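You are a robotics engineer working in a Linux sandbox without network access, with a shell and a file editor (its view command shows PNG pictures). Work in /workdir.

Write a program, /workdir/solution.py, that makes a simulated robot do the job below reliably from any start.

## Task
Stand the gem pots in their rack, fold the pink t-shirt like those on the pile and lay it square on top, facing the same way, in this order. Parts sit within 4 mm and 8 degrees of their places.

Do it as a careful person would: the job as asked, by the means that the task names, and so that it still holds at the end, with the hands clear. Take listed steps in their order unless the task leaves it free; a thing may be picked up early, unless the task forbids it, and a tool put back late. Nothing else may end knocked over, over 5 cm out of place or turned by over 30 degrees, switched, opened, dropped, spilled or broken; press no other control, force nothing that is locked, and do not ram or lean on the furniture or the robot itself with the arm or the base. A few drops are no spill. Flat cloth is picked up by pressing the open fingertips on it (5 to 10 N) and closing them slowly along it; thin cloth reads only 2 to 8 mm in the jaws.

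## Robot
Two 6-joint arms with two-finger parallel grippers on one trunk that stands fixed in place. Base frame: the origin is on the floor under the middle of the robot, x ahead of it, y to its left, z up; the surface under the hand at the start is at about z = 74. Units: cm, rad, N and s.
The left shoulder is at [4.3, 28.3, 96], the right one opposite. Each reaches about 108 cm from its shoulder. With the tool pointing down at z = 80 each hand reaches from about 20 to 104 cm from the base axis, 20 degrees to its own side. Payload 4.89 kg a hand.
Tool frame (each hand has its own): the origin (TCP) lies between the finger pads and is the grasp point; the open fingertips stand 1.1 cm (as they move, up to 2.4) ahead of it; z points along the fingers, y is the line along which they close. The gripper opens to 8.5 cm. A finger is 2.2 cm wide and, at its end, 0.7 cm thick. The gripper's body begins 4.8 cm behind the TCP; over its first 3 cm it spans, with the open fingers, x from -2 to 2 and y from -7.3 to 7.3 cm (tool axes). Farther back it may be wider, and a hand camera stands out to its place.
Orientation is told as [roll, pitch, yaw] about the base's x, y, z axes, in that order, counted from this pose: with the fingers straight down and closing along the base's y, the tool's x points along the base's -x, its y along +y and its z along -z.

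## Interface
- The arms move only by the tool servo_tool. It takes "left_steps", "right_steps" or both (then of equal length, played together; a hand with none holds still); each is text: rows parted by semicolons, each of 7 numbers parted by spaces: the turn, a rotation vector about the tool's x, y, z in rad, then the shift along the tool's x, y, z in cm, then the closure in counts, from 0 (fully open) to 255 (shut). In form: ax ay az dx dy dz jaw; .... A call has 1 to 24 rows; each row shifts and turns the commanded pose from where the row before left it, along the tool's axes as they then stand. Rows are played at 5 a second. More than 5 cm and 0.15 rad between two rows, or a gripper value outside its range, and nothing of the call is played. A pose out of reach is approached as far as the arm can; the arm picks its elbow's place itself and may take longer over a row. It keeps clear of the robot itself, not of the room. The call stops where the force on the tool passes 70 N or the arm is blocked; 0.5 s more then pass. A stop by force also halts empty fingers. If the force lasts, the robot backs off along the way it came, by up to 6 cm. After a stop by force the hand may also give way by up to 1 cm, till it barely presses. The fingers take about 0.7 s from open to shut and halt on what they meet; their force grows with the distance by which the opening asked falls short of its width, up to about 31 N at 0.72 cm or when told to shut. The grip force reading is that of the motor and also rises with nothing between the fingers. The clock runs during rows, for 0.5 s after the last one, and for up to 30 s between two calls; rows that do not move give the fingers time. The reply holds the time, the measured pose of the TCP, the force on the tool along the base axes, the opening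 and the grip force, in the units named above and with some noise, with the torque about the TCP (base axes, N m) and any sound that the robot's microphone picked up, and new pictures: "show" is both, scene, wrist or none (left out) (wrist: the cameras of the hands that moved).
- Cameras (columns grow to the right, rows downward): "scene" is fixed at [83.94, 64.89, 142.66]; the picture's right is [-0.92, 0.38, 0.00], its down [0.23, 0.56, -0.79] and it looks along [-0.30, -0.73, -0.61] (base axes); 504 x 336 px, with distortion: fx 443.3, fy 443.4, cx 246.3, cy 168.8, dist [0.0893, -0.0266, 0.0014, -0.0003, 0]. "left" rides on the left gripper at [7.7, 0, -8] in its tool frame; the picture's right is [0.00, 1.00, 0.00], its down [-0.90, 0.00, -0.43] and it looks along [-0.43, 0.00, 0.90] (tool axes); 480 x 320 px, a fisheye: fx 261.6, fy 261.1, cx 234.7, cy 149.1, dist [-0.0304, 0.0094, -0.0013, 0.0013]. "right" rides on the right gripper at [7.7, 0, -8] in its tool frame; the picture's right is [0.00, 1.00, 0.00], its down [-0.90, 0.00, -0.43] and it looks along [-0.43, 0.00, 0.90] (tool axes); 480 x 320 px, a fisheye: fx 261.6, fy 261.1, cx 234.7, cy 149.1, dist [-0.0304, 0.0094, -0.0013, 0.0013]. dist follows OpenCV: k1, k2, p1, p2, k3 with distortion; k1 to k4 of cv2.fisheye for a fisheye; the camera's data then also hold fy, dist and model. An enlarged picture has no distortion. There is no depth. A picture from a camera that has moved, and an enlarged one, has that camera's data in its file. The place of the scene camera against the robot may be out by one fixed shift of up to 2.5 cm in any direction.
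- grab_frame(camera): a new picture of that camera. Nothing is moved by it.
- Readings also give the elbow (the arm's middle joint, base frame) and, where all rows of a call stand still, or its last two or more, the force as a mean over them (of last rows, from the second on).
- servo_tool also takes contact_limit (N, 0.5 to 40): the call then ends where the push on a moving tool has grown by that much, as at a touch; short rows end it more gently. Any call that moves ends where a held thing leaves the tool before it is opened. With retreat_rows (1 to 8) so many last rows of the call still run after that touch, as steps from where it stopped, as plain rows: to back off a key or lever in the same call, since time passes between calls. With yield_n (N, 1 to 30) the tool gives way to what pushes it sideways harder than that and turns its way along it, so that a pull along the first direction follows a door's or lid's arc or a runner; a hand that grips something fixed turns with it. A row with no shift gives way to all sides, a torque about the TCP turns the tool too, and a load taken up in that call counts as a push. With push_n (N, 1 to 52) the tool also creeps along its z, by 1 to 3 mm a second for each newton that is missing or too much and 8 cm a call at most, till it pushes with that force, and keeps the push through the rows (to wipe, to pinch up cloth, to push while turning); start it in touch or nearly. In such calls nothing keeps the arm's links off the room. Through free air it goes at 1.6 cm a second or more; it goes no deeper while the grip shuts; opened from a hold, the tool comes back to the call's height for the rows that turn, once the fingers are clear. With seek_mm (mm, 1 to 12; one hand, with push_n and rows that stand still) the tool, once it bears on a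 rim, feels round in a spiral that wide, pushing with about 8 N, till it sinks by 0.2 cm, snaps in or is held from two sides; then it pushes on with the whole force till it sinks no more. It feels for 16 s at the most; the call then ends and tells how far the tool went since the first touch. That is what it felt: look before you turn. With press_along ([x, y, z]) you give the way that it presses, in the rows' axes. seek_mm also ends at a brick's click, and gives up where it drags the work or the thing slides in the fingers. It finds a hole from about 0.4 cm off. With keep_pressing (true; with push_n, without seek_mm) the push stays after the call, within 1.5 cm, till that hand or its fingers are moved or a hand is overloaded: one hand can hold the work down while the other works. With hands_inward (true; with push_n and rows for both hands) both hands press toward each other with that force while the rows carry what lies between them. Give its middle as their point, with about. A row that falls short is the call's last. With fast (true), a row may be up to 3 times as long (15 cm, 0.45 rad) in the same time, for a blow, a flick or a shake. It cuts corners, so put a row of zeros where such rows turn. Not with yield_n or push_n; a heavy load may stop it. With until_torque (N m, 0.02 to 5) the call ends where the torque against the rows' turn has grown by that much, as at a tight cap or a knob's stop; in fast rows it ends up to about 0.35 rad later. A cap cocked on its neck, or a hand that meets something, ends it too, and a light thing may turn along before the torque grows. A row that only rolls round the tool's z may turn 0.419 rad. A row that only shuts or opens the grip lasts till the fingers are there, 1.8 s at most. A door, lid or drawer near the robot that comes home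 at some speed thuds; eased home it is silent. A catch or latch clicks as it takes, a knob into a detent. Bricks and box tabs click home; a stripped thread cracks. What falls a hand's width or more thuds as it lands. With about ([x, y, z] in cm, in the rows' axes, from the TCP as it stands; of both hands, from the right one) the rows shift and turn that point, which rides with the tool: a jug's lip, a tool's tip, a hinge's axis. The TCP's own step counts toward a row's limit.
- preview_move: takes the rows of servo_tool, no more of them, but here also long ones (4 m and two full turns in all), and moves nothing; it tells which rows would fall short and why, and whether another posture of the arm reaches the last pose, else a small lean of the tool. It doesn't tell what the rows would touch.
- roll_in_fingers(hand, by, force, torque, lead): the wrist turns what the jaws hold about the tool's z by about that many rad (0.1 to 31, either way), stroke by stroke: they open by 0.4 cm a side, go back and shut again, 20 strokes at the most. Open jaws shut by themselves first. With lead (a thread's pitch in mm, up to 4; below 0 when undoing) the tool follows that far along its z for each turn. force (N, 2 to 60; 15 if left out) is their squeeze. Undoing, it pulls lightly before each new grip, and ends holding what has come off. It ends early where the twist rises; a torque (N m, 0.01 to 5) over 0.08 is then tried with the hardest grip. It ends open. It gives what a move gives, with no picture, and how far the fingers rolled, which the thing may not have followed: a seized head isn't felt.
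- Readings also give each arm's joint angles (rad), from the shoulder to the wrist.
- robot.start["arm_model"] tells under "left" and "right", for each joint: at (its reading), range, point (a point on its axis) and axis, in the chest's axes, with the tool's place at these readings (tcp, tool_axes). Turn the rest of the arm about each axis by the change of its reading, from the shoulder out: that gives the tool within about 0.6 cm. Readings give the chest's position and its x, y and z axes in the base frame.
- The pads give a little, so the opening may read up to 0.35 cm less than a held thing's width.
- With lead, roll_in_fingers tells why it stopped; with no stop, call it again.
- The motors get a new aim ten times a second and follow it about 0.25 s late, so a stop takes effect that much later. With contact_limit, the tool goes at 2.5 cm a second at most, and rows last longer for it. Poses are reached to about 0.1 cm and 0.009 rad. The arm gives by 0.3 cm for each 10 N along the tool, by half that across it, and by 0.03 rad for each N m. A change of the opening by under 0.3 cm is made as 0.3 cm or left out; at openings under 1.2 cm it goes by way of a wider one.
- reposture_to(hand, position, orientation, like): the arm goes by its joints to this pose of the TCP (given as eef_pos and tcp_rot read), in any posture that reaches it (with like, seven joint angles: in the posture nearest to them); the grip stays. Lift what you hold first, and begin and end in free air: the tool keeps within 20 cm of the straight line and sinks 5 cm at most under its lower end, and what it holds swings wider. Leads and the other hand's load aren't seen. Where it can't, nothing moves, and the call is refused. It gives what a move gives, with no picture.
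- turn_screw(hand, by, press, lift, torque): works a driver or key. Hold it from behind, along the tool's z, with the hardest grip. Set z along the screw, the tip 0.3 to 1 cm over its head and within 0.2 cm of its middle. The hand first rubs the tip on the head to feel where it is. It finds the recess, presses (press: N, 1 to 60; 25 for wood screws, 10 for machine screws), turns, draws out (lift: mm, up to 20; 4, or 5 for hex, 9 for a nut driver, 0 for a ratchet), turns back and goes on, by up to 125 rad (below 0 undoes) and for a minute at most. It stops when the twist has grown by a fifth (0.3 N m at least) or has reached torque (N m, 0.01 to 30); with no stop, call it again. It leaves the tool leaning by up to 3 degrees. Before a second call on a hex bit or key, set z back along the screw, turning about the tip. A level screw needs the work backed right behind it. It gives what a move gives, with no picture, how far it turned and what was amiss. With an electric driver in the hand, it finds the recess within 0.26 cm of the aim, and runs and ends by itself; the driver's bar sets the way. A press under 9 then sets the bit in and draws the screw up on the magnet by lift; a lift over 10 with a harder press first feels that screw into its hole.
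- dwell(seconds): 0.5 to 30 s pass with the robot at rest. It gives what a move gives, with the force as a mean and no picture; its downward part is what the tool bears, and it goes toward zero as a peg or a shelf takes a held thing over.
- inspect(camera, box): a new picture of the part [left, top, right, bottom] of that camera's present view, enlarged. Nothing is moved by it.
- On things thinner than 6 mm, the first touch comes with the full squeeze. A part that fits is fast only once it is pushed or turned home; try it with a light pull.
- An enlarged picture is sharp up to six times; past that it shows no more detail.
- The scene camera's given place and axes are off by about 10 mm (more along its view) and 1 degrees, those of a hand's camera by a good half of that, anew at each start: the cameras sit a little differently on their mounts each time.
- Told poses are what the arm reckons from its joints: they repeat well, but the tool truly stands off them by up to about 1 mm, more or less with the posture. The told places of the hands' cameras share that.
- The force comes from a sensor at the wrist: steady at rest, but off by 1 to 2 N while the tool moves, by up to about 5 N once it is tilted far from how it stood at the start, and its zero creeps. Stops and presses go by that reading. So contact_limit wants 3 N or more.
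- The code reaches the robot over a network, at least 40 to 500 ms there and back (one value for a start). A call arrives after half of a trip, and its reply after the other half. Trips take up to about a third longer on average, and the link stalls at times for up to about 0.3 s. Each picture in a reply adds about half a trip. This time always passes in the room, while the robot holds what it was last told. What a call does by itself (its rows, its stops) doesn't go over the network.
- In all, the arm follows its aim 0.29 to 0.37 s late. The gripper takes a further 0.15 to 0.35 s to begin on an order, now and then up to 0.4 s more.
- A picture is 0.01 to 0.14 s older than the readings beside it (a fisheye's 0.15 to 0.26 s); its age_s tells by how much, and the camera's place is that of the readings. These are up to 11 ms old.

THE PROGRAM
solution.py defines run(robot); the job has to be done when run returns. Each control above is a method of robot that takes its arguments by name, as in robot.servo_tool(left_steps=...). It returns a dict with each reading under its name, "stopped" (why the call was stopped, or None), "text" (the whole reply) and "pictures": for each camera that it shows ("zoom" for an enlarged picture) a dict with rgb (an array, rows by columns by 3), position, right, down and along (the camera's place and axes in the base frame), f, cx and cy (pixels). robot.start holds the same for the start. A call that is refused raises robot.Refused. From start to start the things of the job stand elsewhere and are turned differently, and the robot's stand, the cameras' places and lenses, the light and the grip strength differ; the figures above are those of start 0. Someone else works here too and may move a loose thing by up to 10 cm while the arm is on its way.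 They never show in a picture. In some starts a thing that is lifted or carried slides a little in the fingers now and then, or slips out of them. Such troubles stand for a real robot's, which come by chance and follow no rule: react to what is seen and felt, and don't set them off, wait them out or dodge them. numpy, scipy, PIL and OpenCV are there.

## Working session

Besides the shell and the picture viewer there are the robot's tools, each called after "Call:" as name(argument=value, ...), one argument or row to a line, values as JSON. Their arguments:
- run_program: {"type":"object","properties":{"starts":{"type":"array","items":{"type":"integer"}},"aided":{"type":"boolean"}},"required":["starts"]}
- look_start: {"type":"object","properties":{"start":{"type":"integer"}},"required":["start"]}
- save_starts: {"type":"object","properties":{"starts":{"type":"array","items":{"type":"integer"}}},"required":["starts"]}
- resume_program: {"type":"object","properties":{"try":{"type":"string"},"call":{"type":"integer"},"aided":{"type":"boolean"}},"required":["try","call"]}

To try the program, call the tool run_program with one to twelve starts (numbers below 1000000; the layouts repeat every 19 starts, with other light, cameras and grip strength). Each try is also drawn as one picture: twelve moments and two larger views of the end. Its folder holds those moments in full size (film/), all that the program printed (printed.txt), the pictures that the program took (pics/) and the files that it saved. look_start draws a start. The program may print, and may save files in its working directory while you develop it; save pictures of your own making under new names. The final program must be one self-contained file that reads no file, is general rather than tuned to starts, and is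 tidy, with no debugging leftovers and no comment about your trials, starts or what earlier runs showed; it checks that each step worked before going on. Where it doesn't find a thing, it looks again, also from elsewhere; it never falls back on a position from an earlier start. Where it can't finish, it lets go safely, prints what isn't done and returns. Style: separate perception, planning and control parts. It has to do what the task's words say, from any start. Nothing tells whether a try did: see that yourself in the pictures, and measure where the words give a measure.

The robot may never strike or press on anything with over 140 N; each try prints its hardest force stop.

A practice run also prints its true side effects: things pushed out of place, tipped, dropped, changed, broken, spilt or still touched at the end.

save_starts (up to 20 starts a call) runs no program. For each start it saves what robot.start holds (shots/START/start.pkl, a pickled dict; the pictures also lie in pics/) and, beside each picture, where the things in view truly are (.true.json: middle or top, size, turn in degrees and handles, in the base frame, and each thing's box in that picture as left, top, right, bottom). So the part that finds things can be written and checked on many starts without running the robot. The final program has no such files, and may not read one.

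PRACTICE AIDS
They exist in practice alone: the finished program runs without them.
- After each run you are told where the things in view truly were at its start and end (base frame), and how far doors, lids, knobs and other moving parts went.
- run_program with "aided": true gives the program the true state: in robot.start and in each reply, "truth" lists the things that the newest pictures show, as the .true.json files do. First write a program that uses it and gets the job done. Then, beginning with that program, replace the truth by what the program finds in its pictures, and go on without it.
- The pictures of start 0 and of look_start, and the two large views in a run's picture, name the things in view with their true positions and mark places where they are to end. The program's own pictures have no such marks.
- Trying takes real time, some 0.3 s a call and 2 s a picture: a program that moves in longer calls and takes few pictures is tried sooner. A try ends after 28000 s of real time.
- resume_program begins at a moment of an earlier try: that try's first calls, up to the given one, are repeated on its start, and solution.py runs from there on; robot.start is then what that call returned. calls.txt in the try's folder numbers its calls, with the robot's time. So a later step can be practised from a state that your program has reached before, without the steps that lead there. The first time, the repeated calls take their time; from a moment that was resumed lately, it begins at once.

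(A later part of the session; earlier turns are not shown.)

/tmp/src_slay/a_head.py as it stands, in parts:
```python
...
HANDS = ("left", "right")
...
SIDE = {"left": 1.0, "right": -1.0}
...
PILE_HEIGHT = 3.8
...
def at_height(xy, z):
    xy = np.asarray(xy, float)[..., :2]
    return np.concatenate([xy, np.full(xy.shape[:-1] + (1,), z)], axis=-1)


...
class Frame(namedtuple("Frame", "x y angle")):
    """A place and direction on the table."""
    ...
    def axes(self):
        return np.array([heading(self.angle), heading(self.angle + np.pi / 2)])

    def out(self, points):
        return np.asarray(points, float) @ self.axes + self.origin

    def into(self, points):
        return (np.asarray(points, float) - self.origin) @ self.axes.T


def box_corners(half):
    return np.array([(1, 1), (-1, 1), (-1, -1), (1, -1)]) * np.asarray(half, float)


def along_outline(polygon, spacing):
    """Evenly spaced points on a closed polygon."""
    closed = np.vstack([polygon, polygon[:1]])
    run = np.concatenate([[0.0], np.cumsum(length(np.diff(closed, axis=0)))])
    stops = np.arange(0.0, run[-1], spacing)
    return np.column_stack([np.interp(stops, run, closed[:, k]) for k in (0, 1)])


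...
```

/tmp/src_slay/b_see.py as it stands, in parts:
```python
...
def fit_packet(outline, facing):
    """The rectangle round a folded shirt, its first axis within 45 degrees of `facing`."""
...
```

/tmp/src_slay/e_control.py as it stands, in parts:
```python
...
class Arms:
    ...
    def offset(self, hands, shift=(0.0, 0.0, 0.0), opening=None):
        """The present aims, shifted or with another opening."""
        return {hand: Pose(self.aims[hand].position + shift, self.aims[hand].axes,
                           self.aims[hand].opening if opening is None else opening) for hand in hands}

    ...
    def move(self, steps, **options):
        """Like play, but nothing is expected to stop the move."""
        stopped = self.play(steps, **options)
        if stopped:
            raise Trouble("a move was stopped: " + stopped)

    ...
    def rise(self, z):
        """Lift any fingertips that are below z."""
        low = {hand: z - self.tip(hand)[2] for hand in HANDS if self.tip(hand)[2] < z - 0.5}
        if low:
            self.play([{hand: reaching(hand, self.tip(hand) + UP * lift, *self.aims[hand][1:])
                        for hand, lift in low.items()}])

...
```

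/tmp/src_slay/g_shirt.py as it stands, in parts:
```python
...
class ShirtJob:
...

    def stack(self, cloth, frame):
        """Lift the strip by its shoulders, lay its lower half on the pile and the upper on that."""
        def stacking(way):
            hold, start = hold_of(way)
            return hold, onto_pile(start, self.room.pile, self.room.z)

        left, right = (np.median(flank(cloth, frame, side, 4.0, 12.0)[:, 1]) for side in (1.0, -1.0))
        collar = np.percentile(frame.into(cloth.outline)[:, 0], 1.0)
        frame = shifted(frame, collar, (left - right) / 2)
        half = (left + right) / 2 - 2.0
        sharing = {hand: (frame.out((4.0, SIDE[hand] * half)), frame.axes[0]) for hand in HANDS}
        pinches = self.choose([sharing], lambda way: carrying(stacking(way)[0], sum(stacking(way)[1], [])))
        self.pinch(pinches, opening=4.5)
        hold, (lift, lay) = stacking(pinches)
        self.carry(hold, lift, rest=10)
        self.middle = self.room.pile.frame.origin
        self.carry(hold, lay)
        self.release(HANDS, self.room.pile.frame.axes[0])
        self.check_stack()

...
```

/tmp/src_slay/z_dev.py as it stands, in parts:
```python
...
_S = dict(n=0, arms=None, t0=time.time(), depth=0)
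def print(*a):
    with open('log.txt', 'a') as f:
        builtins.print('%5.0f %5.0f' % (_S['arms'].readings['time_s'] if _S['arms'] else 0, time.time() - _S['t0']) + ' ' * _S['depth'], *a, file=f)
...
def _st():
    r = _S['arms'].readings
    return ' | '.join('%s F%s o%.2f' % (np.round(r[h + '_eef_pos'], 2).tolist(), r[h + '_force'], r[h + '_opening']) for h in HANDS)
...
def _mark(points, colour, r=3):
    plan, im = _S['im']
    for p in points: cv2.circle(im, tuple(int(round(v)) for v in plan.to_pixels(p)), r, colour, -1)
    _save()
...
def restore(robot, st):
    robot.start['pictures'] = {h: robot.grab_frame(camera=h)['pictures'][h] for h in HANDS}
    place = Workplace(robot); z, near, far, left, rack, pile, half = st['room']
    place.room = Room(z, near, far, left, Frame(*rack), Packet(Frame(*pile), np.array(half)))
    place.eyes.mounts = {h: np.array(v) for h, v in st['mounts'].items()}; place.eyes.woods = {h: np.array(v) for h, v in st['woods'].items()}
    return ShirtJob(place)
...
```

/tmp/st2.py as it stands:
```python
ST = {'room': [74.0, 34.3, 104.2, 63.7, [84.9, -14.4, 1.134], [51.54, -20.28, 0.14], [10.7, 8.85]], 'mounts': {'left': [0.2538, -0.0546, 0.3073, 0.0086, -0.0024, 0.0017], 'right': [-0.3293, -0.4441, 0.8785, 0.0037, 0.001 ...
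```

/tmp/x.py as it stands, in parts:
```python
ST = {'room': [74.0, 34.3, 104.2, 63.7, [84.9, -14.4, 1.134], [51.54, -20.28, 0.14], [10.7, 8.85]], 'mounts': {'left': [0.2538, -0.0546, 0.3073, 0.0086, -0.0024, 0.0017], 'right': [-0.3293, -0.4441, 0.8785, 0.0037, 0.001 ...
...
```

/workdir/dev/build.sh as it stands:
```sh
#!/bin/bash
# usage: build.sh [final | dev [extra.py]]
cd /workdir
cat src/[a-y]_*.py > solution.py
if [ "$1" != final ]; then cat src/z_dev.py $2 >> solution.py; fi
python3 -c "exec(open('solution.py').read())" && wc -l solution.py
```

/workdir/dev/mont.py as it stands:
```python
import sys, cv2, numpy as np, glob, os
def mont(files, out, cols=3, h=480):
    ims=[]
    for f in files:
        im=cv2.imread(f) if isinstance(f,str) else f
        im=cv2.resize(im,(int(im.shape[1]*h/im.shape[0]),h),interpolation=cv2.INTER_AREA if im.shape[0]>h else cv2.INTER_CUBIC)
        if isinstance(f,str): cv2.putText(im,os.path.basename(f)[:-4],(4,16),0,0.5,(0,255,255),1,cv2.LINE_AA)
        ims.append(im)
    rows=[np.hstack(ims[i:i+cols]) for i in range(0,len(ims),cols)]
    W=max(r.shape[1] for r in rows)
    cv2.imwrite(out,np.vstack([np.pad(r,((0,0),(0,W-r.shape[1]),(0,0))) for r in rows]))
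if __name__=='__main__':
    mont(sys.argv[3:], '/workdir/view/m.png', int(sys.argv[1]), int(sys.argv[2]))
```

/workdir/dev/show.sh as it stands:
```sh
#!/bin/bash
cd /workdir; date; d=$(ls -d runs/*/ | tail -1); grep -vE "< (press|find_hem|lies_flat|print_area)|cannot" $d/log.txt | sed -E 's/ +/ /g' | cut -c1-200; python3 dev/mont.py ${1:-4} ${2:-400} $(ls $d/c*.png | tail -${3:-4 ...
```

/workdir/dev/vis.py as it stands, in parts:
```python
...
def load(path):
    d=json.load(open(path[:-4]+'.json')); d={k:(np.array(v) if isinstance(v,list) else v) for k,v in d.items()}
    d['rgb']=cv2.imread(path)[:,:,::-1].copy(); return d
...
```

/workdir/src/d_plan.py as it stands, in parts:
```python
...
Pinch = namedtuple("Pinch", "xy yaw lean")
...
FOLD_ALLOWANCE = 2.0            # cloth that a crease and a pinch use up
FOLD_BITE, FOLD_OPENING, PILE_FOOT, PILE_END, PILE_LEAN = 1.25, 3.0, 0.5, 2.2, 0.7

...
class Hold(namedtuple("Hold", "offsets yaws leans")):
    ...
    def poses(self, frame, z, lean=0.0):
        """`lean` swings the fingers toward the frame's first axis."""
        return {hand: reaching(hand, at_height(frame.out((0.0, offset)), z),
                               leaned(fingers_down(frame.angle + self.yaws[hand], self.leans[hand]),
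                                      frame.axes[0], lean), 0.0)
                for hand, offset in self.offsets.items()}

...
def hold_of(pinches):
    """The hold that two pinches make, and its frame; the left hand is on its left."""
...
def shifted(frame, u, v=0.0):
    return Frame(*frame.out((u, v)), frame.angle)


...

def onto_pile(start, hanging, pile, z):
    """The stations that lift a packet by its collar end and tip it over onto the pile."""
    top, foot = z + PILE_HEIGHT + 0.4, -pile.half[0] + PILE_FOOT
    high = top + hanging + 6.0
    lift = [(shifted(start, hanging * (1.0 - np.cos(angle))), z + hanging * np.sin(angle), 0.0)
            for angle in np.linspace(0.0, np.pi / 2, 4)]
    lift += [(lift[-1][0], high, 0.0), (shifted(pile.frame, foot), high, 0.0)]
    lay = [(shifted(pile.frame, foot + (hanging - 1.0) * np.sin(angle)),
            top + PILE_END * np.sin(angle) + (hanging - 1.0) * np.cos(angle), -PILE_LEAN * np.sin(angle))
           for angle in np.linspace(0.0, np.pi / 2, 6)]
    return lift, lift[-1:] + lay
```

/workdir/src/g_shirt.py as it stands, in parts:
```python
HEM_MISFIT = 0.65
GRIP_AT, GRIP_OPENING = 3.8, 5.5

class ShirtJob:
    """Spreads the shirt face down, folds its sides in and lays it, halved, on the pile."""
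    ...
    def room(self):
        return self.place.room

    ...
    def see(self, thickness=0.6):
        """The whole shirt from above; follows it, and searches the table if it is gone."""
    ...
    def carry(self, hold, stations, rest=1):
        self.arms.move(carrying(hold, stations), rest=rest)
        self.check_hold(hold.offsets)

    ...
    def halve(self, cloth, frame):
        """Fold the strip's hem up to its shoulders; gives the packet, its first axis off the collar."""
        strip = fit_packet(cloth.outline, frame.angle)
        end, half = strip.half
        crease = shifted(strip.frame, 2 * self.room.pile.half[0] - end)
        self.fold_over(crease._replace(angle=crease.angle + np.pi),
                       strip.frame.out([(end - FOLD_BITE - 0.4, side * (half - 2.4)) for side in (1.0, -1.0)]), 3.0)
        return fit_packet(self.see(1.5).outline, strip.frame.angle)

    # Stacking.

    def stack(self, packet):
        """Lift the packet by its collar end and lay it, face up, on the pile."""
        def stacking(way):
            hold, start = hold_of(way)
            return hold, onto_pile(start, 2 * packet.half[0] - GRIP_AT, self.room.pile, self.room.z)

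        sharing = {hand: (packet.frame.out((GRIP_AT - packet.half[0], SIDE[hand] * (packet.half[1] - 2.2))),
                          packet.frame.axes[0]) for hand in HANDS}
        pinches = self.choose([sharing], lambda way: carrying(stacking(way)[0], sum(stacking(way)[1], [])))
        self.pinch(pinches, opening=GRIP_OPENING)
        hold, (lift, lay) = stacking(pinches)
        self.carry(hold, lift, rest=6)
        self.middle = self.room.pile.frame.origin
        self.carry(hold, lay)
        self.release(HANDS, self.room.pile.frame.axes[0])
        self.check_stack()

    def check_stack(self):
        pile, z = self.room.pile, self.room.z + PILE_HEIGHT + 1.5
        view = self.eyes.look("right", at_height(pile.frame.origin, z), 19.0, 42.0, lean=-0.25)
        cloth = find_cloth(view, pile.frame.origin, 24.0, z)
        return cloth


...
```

View /workdir/start0/pics/000_scene.png

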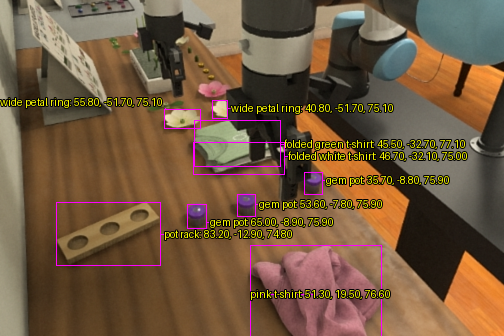

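View /workdir/view/m.png

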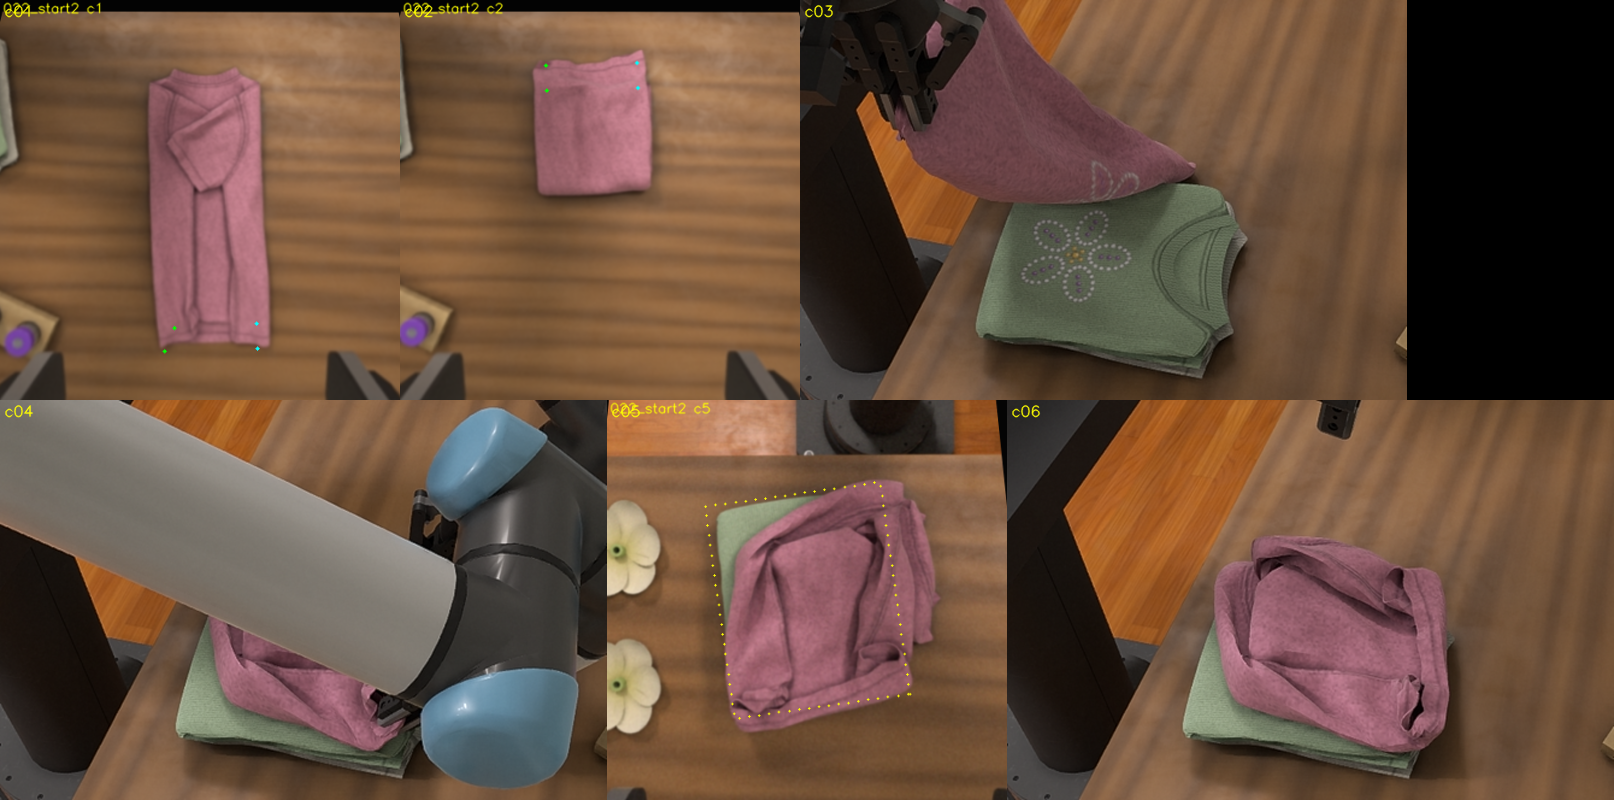

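```bash
cd /workdir; for r in 020 021 022; do echo == $r; grep -E "shut|press" runs/${r}_start2/log.txt | sed -E 's/ +/ /g' | cut -c1-200; done; tail -3 runs/022_start2/log.txt | cut -c1-200; cat runs/022_start2/calls.txt | awk '{print substr($0,1,60)}' | sed -n '154,200p'; python3 - <<'E'
import json,glob
f=sorted(glob.glob('/workdir/shots/2/**/*.true.json',recursive=True))
for g in f[:1]:
    for t in json.load(open(g)):
        if 'shirt' in str(t): print(t)
E
```

```text
== 020
 279 32 < press = None [87.6, 5.95, 76.47] F[1.0, -0.8, 5.1] o2.64 | [57.66, -3.35, 76.59] F[-0.6, 0.2, 7.3] o2.56
 286 71 < shut = None [87.64, 6.01, 76.53] F[0.1, -1.1, 3.8] o0.55 | [57.66, -3.32, 76.64] F[1.4, 1.0, 4.5] o0.24
 316 132 < press = None [86.05, 34.46, 76.72] F[0.8, 1.0, 2.9] o2.56 | [55.34, 42.54, 76.75] F[1.3, -1.5, 7.8] o2.56
 319 144 < shut = None [86.05, 34.44, 76.73] F[0.8, 0.1, 2.2] o0.24 | [55.37, 42.53, 76.77] F[0.9, -2.8, 7.3] o0.16
== 021
 351 233 < press = None [49.91, 26.61, 76.57] F[-0.1, -0.8, 5.1] o4.51 | [50.26, 12.58, 76.51] F[0.2, -0.8, 6.2] o4.56
 359 286 < shut = None [49.99, 26.6, 76.78] F[0.2, 0.3, 10.1] o0.72 | [50.33, 12.62, 76.77] F[2.0, 0.0, 8.6] o0.60
== 022
 348 52 < press = None [88.67, 28.09, 76.65] F[-0.9, -0.4, 4.9] o3.00 | [88.92, 13.09, 76.81] F[1.7, -1.3, 8.2] o3.04
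 356 110 < shut = None [88.7, 28.04, 76.75] F[-0.8, -0.9, 4.0] o0.72 | [88.8, 13.16, 76.81] F[1.5, 1.6, 5.2] o0.32
 384 201 < press = None [48.13, 26.27, 76.71] F[-0.6, -0.2, 5.1] o5.47 | [48.6, 11.72, 76.7] F[0.5, -0.7, 5.9] o5.47
 393 290 < shut = None [48.18, 26.3, 76.98] F[-1.5, -0.6, 9.7] o0.76 | [48.64, 11.76, 77.1] F[2.5, 1.2, 9.9] o0.79
  401   346  [40.49, -14.36, 105.64] F[-0.7, 0.0, 0.0] o0.65 | [42.51, -28.95, 105.51] F[0.5, 1.0, 0.0] o0.68
  405   377  [59.85, -11.74, 82.36] F[-1.5, -3.2, 2.6] o0.65 | [61.78, -26.19, 82.15] F[-2.5, -0.3, 0.6] o0.68
  418   419 END
154 327.7 s servo_tool
155 333.5 s servo_tool
156 333.7 s grab_frame
157 334.1 s grab_frame
158 334.5 s grab_frame
159 336.4 s servo_tool
160 336.6 s inspect
161 337.3 s preview_move
162 342.0 s servo_tool
163 343.7 s servo_tool
164 345.3 s servo_tool
165 346.8 s servo_tool
166 348.4 s servo_tool
167 356.1 s servo_tool
168 360.2 s servo_tool
169 362.2 s servo_tool
170 363.7 s servo_tool
171 365.4 s servo_tool
172 371.2 s servo_tool
173 372.7 s servo_tool
174 372.9 s inspect
175 373.5 s preview_move
176 377.9 s servo_tool
177 379.7 s servo_tool
178 381.2 s servo_tool
179 382.8 s servo_tool
180 384.4 s servo_tool
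181 392.9 s servo_tool
182 399.0 s servo_tool
183 401.3 s servo_tool
184 401.6 s inspect
185 405.3 s servo_tool
186 405.5 s inspect
187 407.4 s servo_tool
188 408.9 s servo_tool
189 410.5 s servo_tool
190 416.2 s servo_tool
191 418.2 s servo_tool
192 418.5 s inspect
193 418.9 s inspect
```

```bash
cd /workdir; python3 - <<'E'
import re
p='src/g_shirt.py'; s=open(p).read()
s=s.replace("GRIP_AT, GRIP_OPENING = 3.8, 5.5","GRIP_AT, GRIP_OPENING, HEM_END = 3.5, 6.0, 5.0")
s=s.replace("crease = shifted(strip.frame, 2 * self.room.pile.half[0] - end)","crease = shifted(strip.frame, (HEM_END - FOLD_BITE - 0.4 - FOLD_ALLOWANCE) / 2)")
open(p,'w').write(s)
E
cat > /tmp/stack.py <<'E'
def scene(job):
    v = job.arms.robot.inspect(camera='scene', box=SCENE)['pictures']['zoom']; _S['n'] += 1
    cv2.imwrite('c%02d.png' % _S['n'], np.asarray(v['rgb'])[:, :, ::-1])
_carry = ShirtJob.carry
def _cy(self, hold, stations, rest=1):
    _carry(self, hold, stations, rest); print(_st())
    if rest > 1: scene(self)
ShirtJob.carry = _cy
def shirts(job):
    for t in job.arms.robot.grab_frame(camera='scene').get('truth', []):
        if 'shirt' in str(t): print(t)
def DEV(robot):
    global SCENE
    c = robot.grab_frame(camera='scene')['pictures']['scene']
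    job = restore(robot, ST); job.middle = np.array([67., 19.]); pile = job.room.pile.frame
    d = at_height(pile.origin, 84.) - c['position']; u, v = [c[k] + c['f'] * (d @ c[a]) / (d @ c['along']) for k, a in (('cx', 'right'), ('cy', 'down'))]
    SCENE = [int(max(u - 75, 0)), int(max(v - 75, 0)), int(min(u + 75, 504)), int(min(v + 75, 336))]
    cloth = job.see(); print('strip', fit_packet(cloth.outline, 0.03))
    packet = job.halve(cloth, Frame(45.45, 19.17, 0.03)); print('packet', packet); shirts(job)
    job.stack(packet)
    _mark(pile.out(along_outline(box_corners(job.room.pile.half), 1.0)), (0, 255, 255), 1)
    scene(job); shirts(job)
E
cat /tmp/st2.py /tmp/stack.py > /tmp/x.py; dev/build.sh dev /tmp/x.py; ls shots shots/2 shots/2/pics 2>/dev/null | head -30
```

```text
1655 solution.py
shots:
0
1
10
11
12
13
14
15
16
17
18
2
3
4
5
6
7
8
9

shots/2:
pics
start.pkl

shots/2/pics:
000_left.json
000_left.png
000_left.true.json
000_right.json
```

Call:
resume_program(
  try="runs/020_start2",
  call=155,
  aided=true,
)

```text
start 2: the program ran to its end; ended at 417 s after 40 calls; force stops 0; side effects: none; picture: runs/023_start2/film.png
truly, at the start (base frame, cm): pot rack middle [84.9, -14.4, 74.8], turned 65.0 degrees; gem pot middle [50.1, 0.0, 75.9], turned -82.0 degrees; gem pot middle [64.5, 8.8, 75.9], turned 142.0 degrees; gem pot middle [58.1, 0.8, 75.9], turned -136.0 degrees; pink t-shirt middle [64.8, 27.7, 76.6], its own corners (two of the hem, then the upper outer ends) [[66.4, 26.9, 74.1], [63.7, 33.0, 74.1], [61.8, 36.8, 74.5], [70.6, 19.7, 74.1]], the middle of its top edge [65.9, 39.2, 74.1], 24% lying open; folded green t-shirt middle [51.6, -20.3, 77.1], turned -83.0 degrees; folded white t-shirt middle [52.8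, -19.4, 75.0], turned -86.0 degrees; wide petal ring middle [45.8, -41.7, 75.1], turned -80.0 degrees; wide petal ring middle [60.8, -41.7, 75.1], turned -90.0 degrees
truly, at the end (base frame, cm): pot rack middle [84.9, -14.4, 74.8], turned 65.0 degrees; gem pot middle [82.1, -20.6, 76.5], turned -105.0 degrees; gem pot middle [87.8, -8.3, 76.5], turned 85.0 degrees; gem pot middle [84.9, -14.5, 76.5], turned -160.0 degrees; pink t-shirt middle [52.2, -22.1, 80.1], its own corners (two of the hem, then the upper outer ends) [[62.5, -15.2, 80.8], [62.9, -21.0, 79.2], [48.1, -24.8, 82.9], [54.0, -22.9, 79.5]], the middle of its top edge [54.9, -28.2, 82.2], 28% lying open; folded green t-shirt middle [51.6, -20.3, 77.1], turned -83.0 degrees; folded white t-shirt middle [52.8, -19.4, 75.0], turned -86.0 degrees; wide petal ring middle [60.8, -41.7, 75.1], turned -90.0 degrees; wide petal ring middle [45.8, -41.7, 75.1], turned -80.0 degrees
```

```bash
cd /workdir; dev/show.sh 3 400 6
```

```text
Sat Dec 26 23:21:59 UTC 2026
 336 10 strip Packet(frame=Frame(x=np.float64(68.34698627596), y=np.float64(20.208770389713166), angle=np.float64(0.04392568989680287)), half=array([22.33, 9.38]))
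 336 10 > fold_over ( (69.02 20.24 3.19) [[88.7 28.09] [89.31 14.15]] 3.00)
 336 11 < choose = {l:([88.7 28.09] -1.53 0.00) r:([89.31 14.15] 1.16 0.50)} 
 356 77 < shut = None [88.7, 28.03, 76.74] F[-1.4, -0.9, 4.8] o0.76 | [88.87, 13.13, 76.73] F[1.9, 1.9, 4.1] o0.29
 372 124 packet Packet(frame=Frame(x=np.float64(57.82494905368127), y=np.float64(19.305530939044626), angle=np.float64(0.030172079885839927)), half=array([10.94, 9.5 ]))
 372 125 {'name': 'pink t-shirt', 'centre': [58.9, 19.6, 75.3], 'corners': [[46.7, 26.9, 76.2], [48.3, 10.9, 75.8], [68.5, 11.4, 75.8], [67.3, 28.6, 76.0]], 'top_z': 77.8, 'own_corners': [[47.2, 22.7,
 372 125 {'name': 'folded green t-shirt', 'centre': [51.6, -20.3, 77.1], 'size': [18.9, 22.9, 2.1], 'yaw': -83.0, 'tilt': 0, 'foot_top_z': [76.1, 78.2]}
 372 125 {'name': 'folded white t-shirt', 'centre': [52.8, -19.4, 75.0], 'size': [18.9, 22.9, 2.1], 'yaw': -86.0, 'tilt': 0, 'foot_top_z': [73.8, 76.2]}
 372 125 > stack ( ((57.82 19.31 0.03) [10.94 9.5 ]))
 372 126 < choose = {l:([50.17 26.38] -1.54 0.00) r:([50.61 11.78] 1.60 0.00)} 
 391 203 < shut = None [50.2, 26.4, 77.02] F[-1.4, -1.2, 15.4] o0.65 | [50.74, 11.96, 77.1] F[1.6, 1.1, 13.3] o0.89
 399 251 [40.48, -14.38, 104.99] F[0.0, -0.9, -0.1] o0.55 | [42.5, -28.92, 104.84] F[0.4, 0.4, -0.2] o0.79
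 403 278 [59.19, -11.79, 82.28] F[-1.6, -3.6, 2.6] o0.53 | [61.13, -26.26, 82.11] F[-2.4, -0.6, 1.2] o0.79
 415 314 {'name': 'pink t-shirt', 'centre': [52.2, -22.1, 80.1], 'corners': [[41.6, -17.5, 80.0], [47.6, -31.4, 80.9], [65.8, -26.4, 78.4], [64.4, -11.1, 76.8]], 'top_z': 84.1, 'own_corners': [[62.5, 
 415 314 {'name': 'folded green t-shirt', 'centre': [51.6, -20.3, 77.1], 'size': [18.9, 22.9, 2.1], 'yaw': -83.0, 'tilt': 0, 'foot_top_z': [76.1, 78.2]}
 415 314 {'name': 'folded white t-shirt', 'centre': [52.8, -19.4, 75.0], 'size': [18.9, 22.9, 2.1], 'yaw': -86.0, 'tilt': 0, 'foot_top_z': [73.8, 76.2]}
 415 314 END
```

View /workdir/view/m.png

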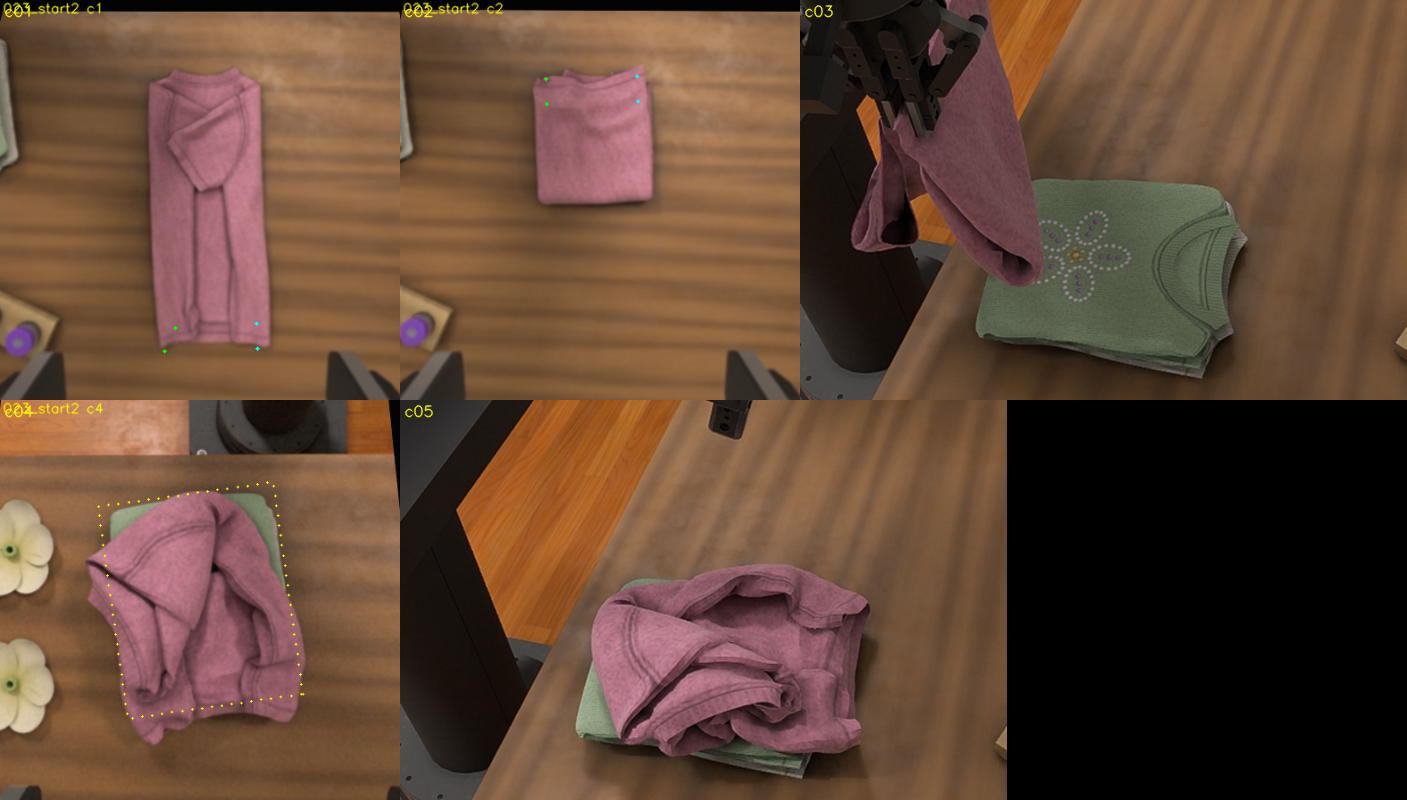

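```bash
cd /workdir; grep "pink" runs/023_start2/log.txt | cut -c1-600; python3 - <<'E'
import re
p='src/g_shirt.py'; s=open(p).read()
s=s.replace("GRIP_AT, GRIP_OPENING, HEM_END = 3.5, 6.0, 5.0","GRIP_AT, GRIP_OPENING, HEM_END = 2.1, 5.6, 7.5")
s=s.replace("""        return fit_packet(self.see(1.5).outline, strip.frame.angle)
""","""        return self.see(1.5), strip.frame
""")
s=s.replace("""    def stack(self, packet):
        \"\"\"Lift the packet by its collar end and lay it, face up, on the pile.\"\"\"
""","""    def stack(self, cloth, frame):
        \"\"\"Lift the packet by its collar end and lay it, face up, on the pile.\"\"\"
        packet = fit_packet(cloth.outline, frame.angle)
        local, apart = packet.frame.into(cloth.outline), packet.half[1] - 2.4
        grip = np.mean([local[np.abs(local[:, 1] - side * apart) < 1.2, 0].min() for side in (1.0, -1.0)]) + GRIP_AT

""")
s=s.replace("2 * packet.half[0] - GRIP_AT, self.room.pile","packet.half[0] - grip, self.room.pile")
s=s.replace("packet.frame.out((GRIP_AT - packet.half[0], SIDE[hand] * (packet.half[1] - 2.2)))","packet.frame.out((grip, SIDE[hand] * apart))")
open(p,'w').write(s)
p='/tmp/stack.py'; s=open(p).read()
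s=s.replace("print('packet', packet)","print('packet', fit_packet(packet[0].outline, 0.0))").replace("job.stack(packet)","job.stack(*packet)").replace("if 'shirt' in str(t): print(t)","if 'pink' in str(t): print(*[v for v in t.values()])")
open(p,'w').write(s)
E
cat /tmp/st2.py /tmp/stack.py > /tmp/x.py; dev/build.sh dev /tmp/x.py
```

```text
  372   125 {'name': 'pink t-shirt', 'centre': [58.9, 19.6, 75.3], 'corners': [[46.7, 26.9, 76.2], [48.3, 10.9, 75.8], [68.5, 11.4, 75.8], [67.3, 28.6, 76.0]], 'top_z': 77.8, 'own_corners': [[47.2, 22.7, 74.7], [50.5, 16.1, 76.2], [57.2, 25.4, 75.3], [58.0, 14.8, 75.5]], 'lies_open': 0.26, 'neck': [47.7, 19.8, 74.2]}
  415   314 {'name': 'pink t-shirt', 'centre': [52.2, -22.1, 80.1], 'corners': [[41.6, -17.5, 80.0], [47.6, -31.4, 80.9], [65.8, -26.4, 78.4], [64.4, -11.1, 76.8]], 'top_z': 84.1, 'own_corners': [[62.5, -15.2, 80.8], [62.9, -21.0, 79.2], [48.1, -24.8, 82.9], [54.0, -22.9, 79.5]], 'lies_open': 0.28, 'neck': [54.9, -28.2, 82.2]}
1659 solution.py
```

Call:
resume_program(
  try="runs/020_start2",
  call=155,
  aided=true,
)

```text
start 2: the program ran to its end; ended at 421 s after 40 calls; force stops 0; side effects: none; picture: runs/024_start2/film.png
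truly, at the start (base frame, cm): pot rack middle [84.9, -14.4, 74.8], turned 65.0 degrees; gem pot middle [50.1, 0.0, 75.9], turned -82.0 degrees; gem pot middle [64.5, 8.8, 75.9], turned 142.0 degrees; gem pot middle [58.1, 0.8, 75.9], turned -136.0 degrees; pink t-shirt middle [64.8, 27.7, 76.6], its own corners (two of the hem, then the upper outer ends) [[66.4, 26.9, 74.1], [63.7, 33.0, 74.1], [61.8, 36.8, 74.5], [70.6, 19.7, 74.1]], the middle of its top edge [65.9, 39.2, 74.1], 24% lying open; folded green t-shirt middle [51.6, -20.3, 77.1], turned -83.0 degrees; folded white t-shirt middle [52.8, -19.4, 75.0], turned -86.0 degrees; wide petal ring middle [45.8, -41.7, 75.1], turned -80.0 degrees; wide petal ring middle [60.8, -41.7, 75.1], turned -90.0 degrees
truly, at the end (base frame, cm): pot rack middle [84.9, -14.4, 74.8], turned 65.0 degrees; gem pot middle [82.1, -20.6, 76.5], turned -105.0 degrees; gem pot middle [87.8, -8.3, 76.5], turned 85.0 degrees; gem pot middle [84.9, -14.5, 76.5], turned -160.0 degrees; pink t-shirt middle [56.4, -19.3, 79.7], its own corners (two of the hem, then the upper outer ends) [[65.8, -14.9, 76.6], [62.2, -21.2, 80.5], [56.4, -13.5, 81.0], [58.5, -23.1, 79.1]], the middle of its top edge [63.1, -17.0, 81.7], 24% lying open; folded green t-shirt middle [51.6, -20.3, 77.1], turned -83.0 degrees; folded white t-shirt middle [52.8, -19.4, 75.0], turned -86.0 degrees; wide petal ring middle [60.8, -41.7, 75.1], turned -90.0 degrees; wide petal ring middle [45.8, -41.7, 75.1], turned -80.0 degrees
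```

```bash
cd /workdir; dev/show.sh 4 400 4
```

```text
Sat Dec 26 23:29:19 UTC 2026
 336 10 strip Packet(frame=Frame(x=np.float64(68.34698627596), y=np.float64(20.208770389713166), angle=np.float64(0.04392568989680287)), half=array([22.33, 9.38]))
 336 10 > fold_over ( (70.27 20.29 3.19) [[88.7 28.09] [89.31 14.15]] 3.00)
 336 11 < choose = {l:([88.7 28.09] -1.53 0.00) r:([89.31 14.15] 1.16 0.50)} 
 356 80 < shut = None [88.64, 28.05, 76.73] F[-2.0, -1.0, 5.8] o0.76 | [88.86, 13.17, 76.76] F[2.0, 1.0, 4.3] o0.32
 372 123 packet Packet(frame=Frame(x=np.float64(58.44763918986971), y=np.float64(19.243728129411576), angle=np.float64(0.02411019921905816)), half=array([11.48, 9.52]))
 372 124 pink t-shirt [59.8, 19.6, 75.3] [[48.9, 28.4, 74.7], [48.6, 11.1, 74.8], [69.5, 11.2, 75.6], [68.6, 28.4, 76.9]] 77.8 [[49.3, 23.0, 74.7], [53.3, 16.3, 75.9], [57.1, 25.3, 75.3], [57.9, 14.7,
 372 124 > stack ( Cloth(a=404 whole=True) (68.35 20.21 0.04))
 372 125 < choose = {l:([49.78 26.16] -1.55 0.00) r:([50.12 11.92] 1.59 0.00)} 
 394 234 < shut = None [50.05, 26.11, 77.16] F[0.9, -2.0, 14.8] o0.65 | [50.21, 11.98, 76.91] F[2.3, 0.1, 9.8] o0.79
 403 281 [40.56, -14.6, 106.65] F[-0.8, -0.4, -1.3] o0.53 | [42.51, -28.85, 106.51] F[0.1, 0.5, 0.0] o0.65
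 407 312 [60.8, -11.73, 82.38] F[-1.6, -3.4, 3.5] o0.53 | [62.8, -25.88, 82.14] F[-2.4, -0.5, 1.2] o0.65
 419 358 pink t-shirt [56.4, -19.3, 79.7] [[47.1, -11.9, 79.0], [50.4, -29.2, 79.3], [67.4, -24.6, 78.8], [65.4, -9.8, 75.1]] 83.6 [[65.8, -14.9, 76.6], [62.2, -21.2, 80.5], [56.4, -13.5, 81.0], [58.5
 419 358 END
```

View /workdir/view/m.png

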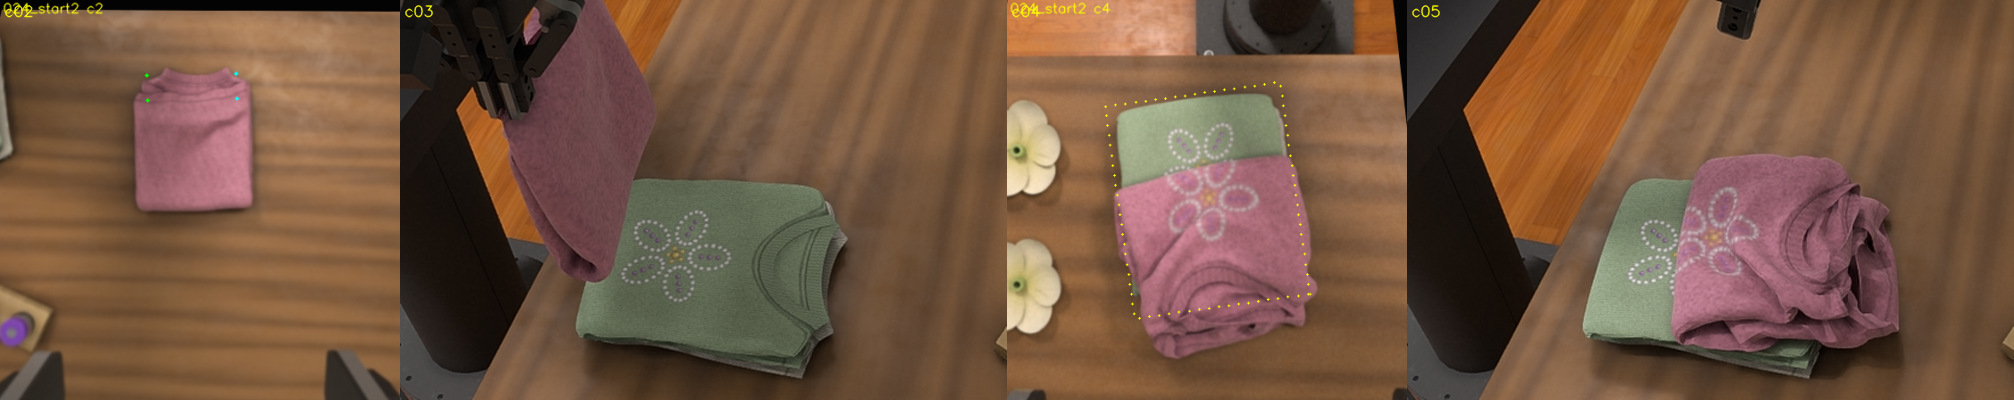

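```bash
cd /workdir; sed -n '176,190p' runs/024_start2/calls.txt | cut -c1-50; python3 - <<'E'
p='src/d_plan.py'; s=open(p).read()
i=s.index("def onto_pile(")
s=s[:i]+'''def onto_pile(start, hanging, pile, z):
    """The stations that lift a packet by its collar end and draw it over the pile's near edge."""
    top, edge = z + PILE_HEIGHT + 0.4, -pile.half[0] + PILE_FOOT
    high = top + hanging + 7.0
    lay = [(shifted(pile.frame, edge + radius * np.sin(angle)),
            top + radius * np.cos(angle) + PILE_END * share, -PILE_LEAN * share)
           for share, angle, radius in np.linspace((0.0, -0.4, hanging - 1.0), (1.0, np.pi / 2, hanging), 8)]
    lift = [(shifted(start, hanging * (1.0 - np.cos(angle))), z + hanging * np.sin(angle), 0.0)
            for angle in np.linspace(0.0, np.pi / 2, 4)]
    lift += [(lift[-1][0], high, 0.0), (lay[0][0], high, 0.0)]
    return lift, lift[-1:] + lay
'''
s=s.replace("PILE_LEAN = 1.25, 3.0, 0.5, 2.2, 0.7","PILE_LEAN = 1.25, 3.0, -0.5, 2.0, 0.9")
open(p,'w').write(s)
p='src/g_shirt.py'; s=open(p).read()
s=s.replace("packet.half[0] - grip, self.room.pile","packet.half[0] - grip - GRIP_OPENING / 2, self.room.pile")
open(p,'w').write(s)
E
cat > /tmp/lay.py <<'E'
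def scene(job):
    v = job.arms.robot.inspect(camera='scene', box=SCENE)['pictures']['zoom']; _S['n'] += 1
    cv2.imwrite('c%02d.png' % _S['n'], np.asarray(v['rgb'])[:, :, ::-1])
def side(job, h='left'):
    v = job.arms.robot.inspect(camera=h, box=[60, 40, 420, 320])['pictures']['zoom']; _S['n'] += 1
    cv2.imwrite('c%02d.png' % _S['n'], np.asarray(v['rgb'])[:, :, ::-1])
def shirts(job):
    for t in job.arms.robot.grab_frame(camera='scene').get('truth', []):
        if 'pink' in str(t): print(*[v for v in t.values()][1:4])
def DEV(robot):
    global SCENE
    c = robot.grab_frame(camera='scene')['pictures']['scene']
    job = restore(robot, ST); arms = job.arms; pile = job.room.pile.frame
    for h in HANDS: arms.aims[h] = arms.aims[h]._replace(opening=0.0)
    d = at_height(pile.origin, 80.) - c['position']; u, v = [c[k] + c['f'] * (d @ c[a]) / (d @ c['along']) for k, a in (('cx', 'right'), ('cy', 'down'))]
    SCENE = [int(max(u - 60, 0)), int(max(v - 50, 0)), int(min(u + 60, 504)), int(min(v + 50, 336))]
    hold, start = hold_of({'left': Pinch(np.array([49.78, 26.16]), -1.55, 0.0), 'right': Pinch(np.array([50.12, 11.92]), 1.59, 0.0)})
    lift, lay = onto_pile(start, 58.45 + 11.48 - 49.95 - 2.8, job.room.pile, 74.0)
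    arms.move([hold.poses(*lay[0])], rest=3); side(job)
    job.carry(hold, lay); print(_st()); side(job)
    FINISH(job, arms, pile)
    job.check_stack()
    _mark(pile.out(along_outline(box_corners(job.room.pile.half), 1.0)), (0, 255, 255), 1)
    scene(job); shirts(job)
def FINISH(job, arms, pile):
    arms.move([arms.offset(HANDS, opening=2.5)], rest=1); side(job)
    arms.move([arms.offset(HANDS, at_height(pile.axes[0] * 3.5, 0.0))], pace=1.5); side(job); print(_st())
    arms.move([arms.offset(HANDS, at_height(pile.axes[0] * 3.5, 0.0))], pace=1.5); side(job); print(_st())
    arms.rise(92.0)
E
cat /tmp/st2.py /tmp/lay.py > /tmp/x.py; dev/build.sh dev /tmp/x.py
```

```text
176 373.3 s preview_move
177 377.7 s servo_tool
178 379.5 s servo_tool
179 381.0 s servo_tool
180 382.6 s servo_tool
181 384.1 s servo_tool
182 385.7 s servo_tool
183 394.2 s servo_tool
184 400.3 s servo_tool
185 402.7 s servo_tool
186 402.9 s inspect
187 406.6 s servo_tool
188 408.6 s servo_tool
189 410.1 s servo_tool
190 411.7 s servo_tool
1666 solution.py
```

Call:
resume_program(
  try="runs/024_start2",
  call=185,
  aided=true,
)

```text
start 2: the program ran to its end; ended at 428 s after 19 calls; force stops 0; side effects: none; picture: runs/025_start2/film.png
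truly, at the start (base frame, cm): pot rack middle [84.9, -14.4, 74.8], turned 65.0 degrees; gem pot middle [50.1, 0.0, 75.9], turned -82.0 degrees; gem pot middle [64.5, 8.8, 75.9], turned 142.0 degrees; gem pot middle [58.1, 0.8, 75.9], turned -136.0 degrees; pink t-shirt middle [64.8, 27.7, 76.6], its own corners (two of the hem, then the upper outer ends) [[66.4, 26.9, 74.1], [63.7, 33.0, 74.1], [61.8, 36.8, 74.5], [70.6, 19.7, 74.1]], the middle of its top edge [65.9, 39.2, 74.1], 24% lying open; folded green t-shirt middle [51.6, -20.3, 77.1], turned -83.0 degrees; folded white t-shirt middle [52.8, -19.4, 75.0], turned -86.0 degrees; wide petal ring middle [45.8, -41.7, 75.1], turned -80.0 degrees; wide petal ring middle [60.8, -41.7, 75.1], turned -90.0 degrees
truly, at the end (base frame, cm): pot rack middle [84.9, -14.4, 74.8], turned 65.0 degrees; gem pot middle [82.1, -20.6, 76.5], turned -105.0 degrees; gem pot middle [87.8, -8.3, 76.5], turned 85.0 degrees; gem pot middle [84.9, -14.5, 76.5], turned -160.0 degrees; pink t-shirt middle [50.6, -20.3, 79.5], its own corners (two of the hem, then the upper outer ends) [[60.3, -14.7, 80.2], [58.2, -21.9, 79.5], [51.7, -14.0, 79.5], [53.7, -24.9, 79.2]], the middle of its top edge [60.6, -17.8, 80.1], 26% lying open; folded green t-shirt middle [51.6, -20.3, 77.1], turned -83.0 degrees; folded white t-shirt middle [52.8, -19.4, 75.0], turned -86.0 degrees; wide petal ring middle [60.8, -41.7, 75.1], turned -90.0 degrees; wide petal ring middle [45.8, -41.7, 75.1], turned -80.0 degrees
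```

```bash
cd /workdir; dev/show.sh 4 330 7
```

```text
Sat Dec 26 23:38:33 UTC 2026
 411 366 [58.25, -12.03, 81.74] F[-1.2, -4.5, 3.4] o0.48 | [60.39, -26.19, 81.79] F[-2.9, -0.4, 1.1] o0.65
 415 398 TEXT ['left hand out of reach, approached as far as the arm can: row 3 (row 3: joint 3 at its end (1 is at the shoulder); short by 0.8 cm and 0.0 rad)']
 415 400 [60.98, -11.64, 81.69] F[-1.9, -4.0, 1.7] o2.48 | [63.79, -25.66, 81.76] F[-3.2, -1.6, -0.8] o2.52
 416 407 TEXT ['left hand out of reach, approached as far as the arm can: row 1 (row 1: joint 3 at its end (1 is at the shoulder); short by 1.0 cm and 0.0 rad)']
 416 409 [61.13, -11.48, 81.72] F[-1.7, -4.5, 1.7] o2.48 | [64.97, -25.51, 81.76] F[-3.3, -1.2, -0.7] o2.52
 426 425 [50.6, -20.3, 79.5] [[40.1, -13.5, 79.0], [44.1, -31.1, 79.1], [61.2, -27.5, 80.0], [60.4, -9.7, 78.8]] 82.7
 426 425 END
```

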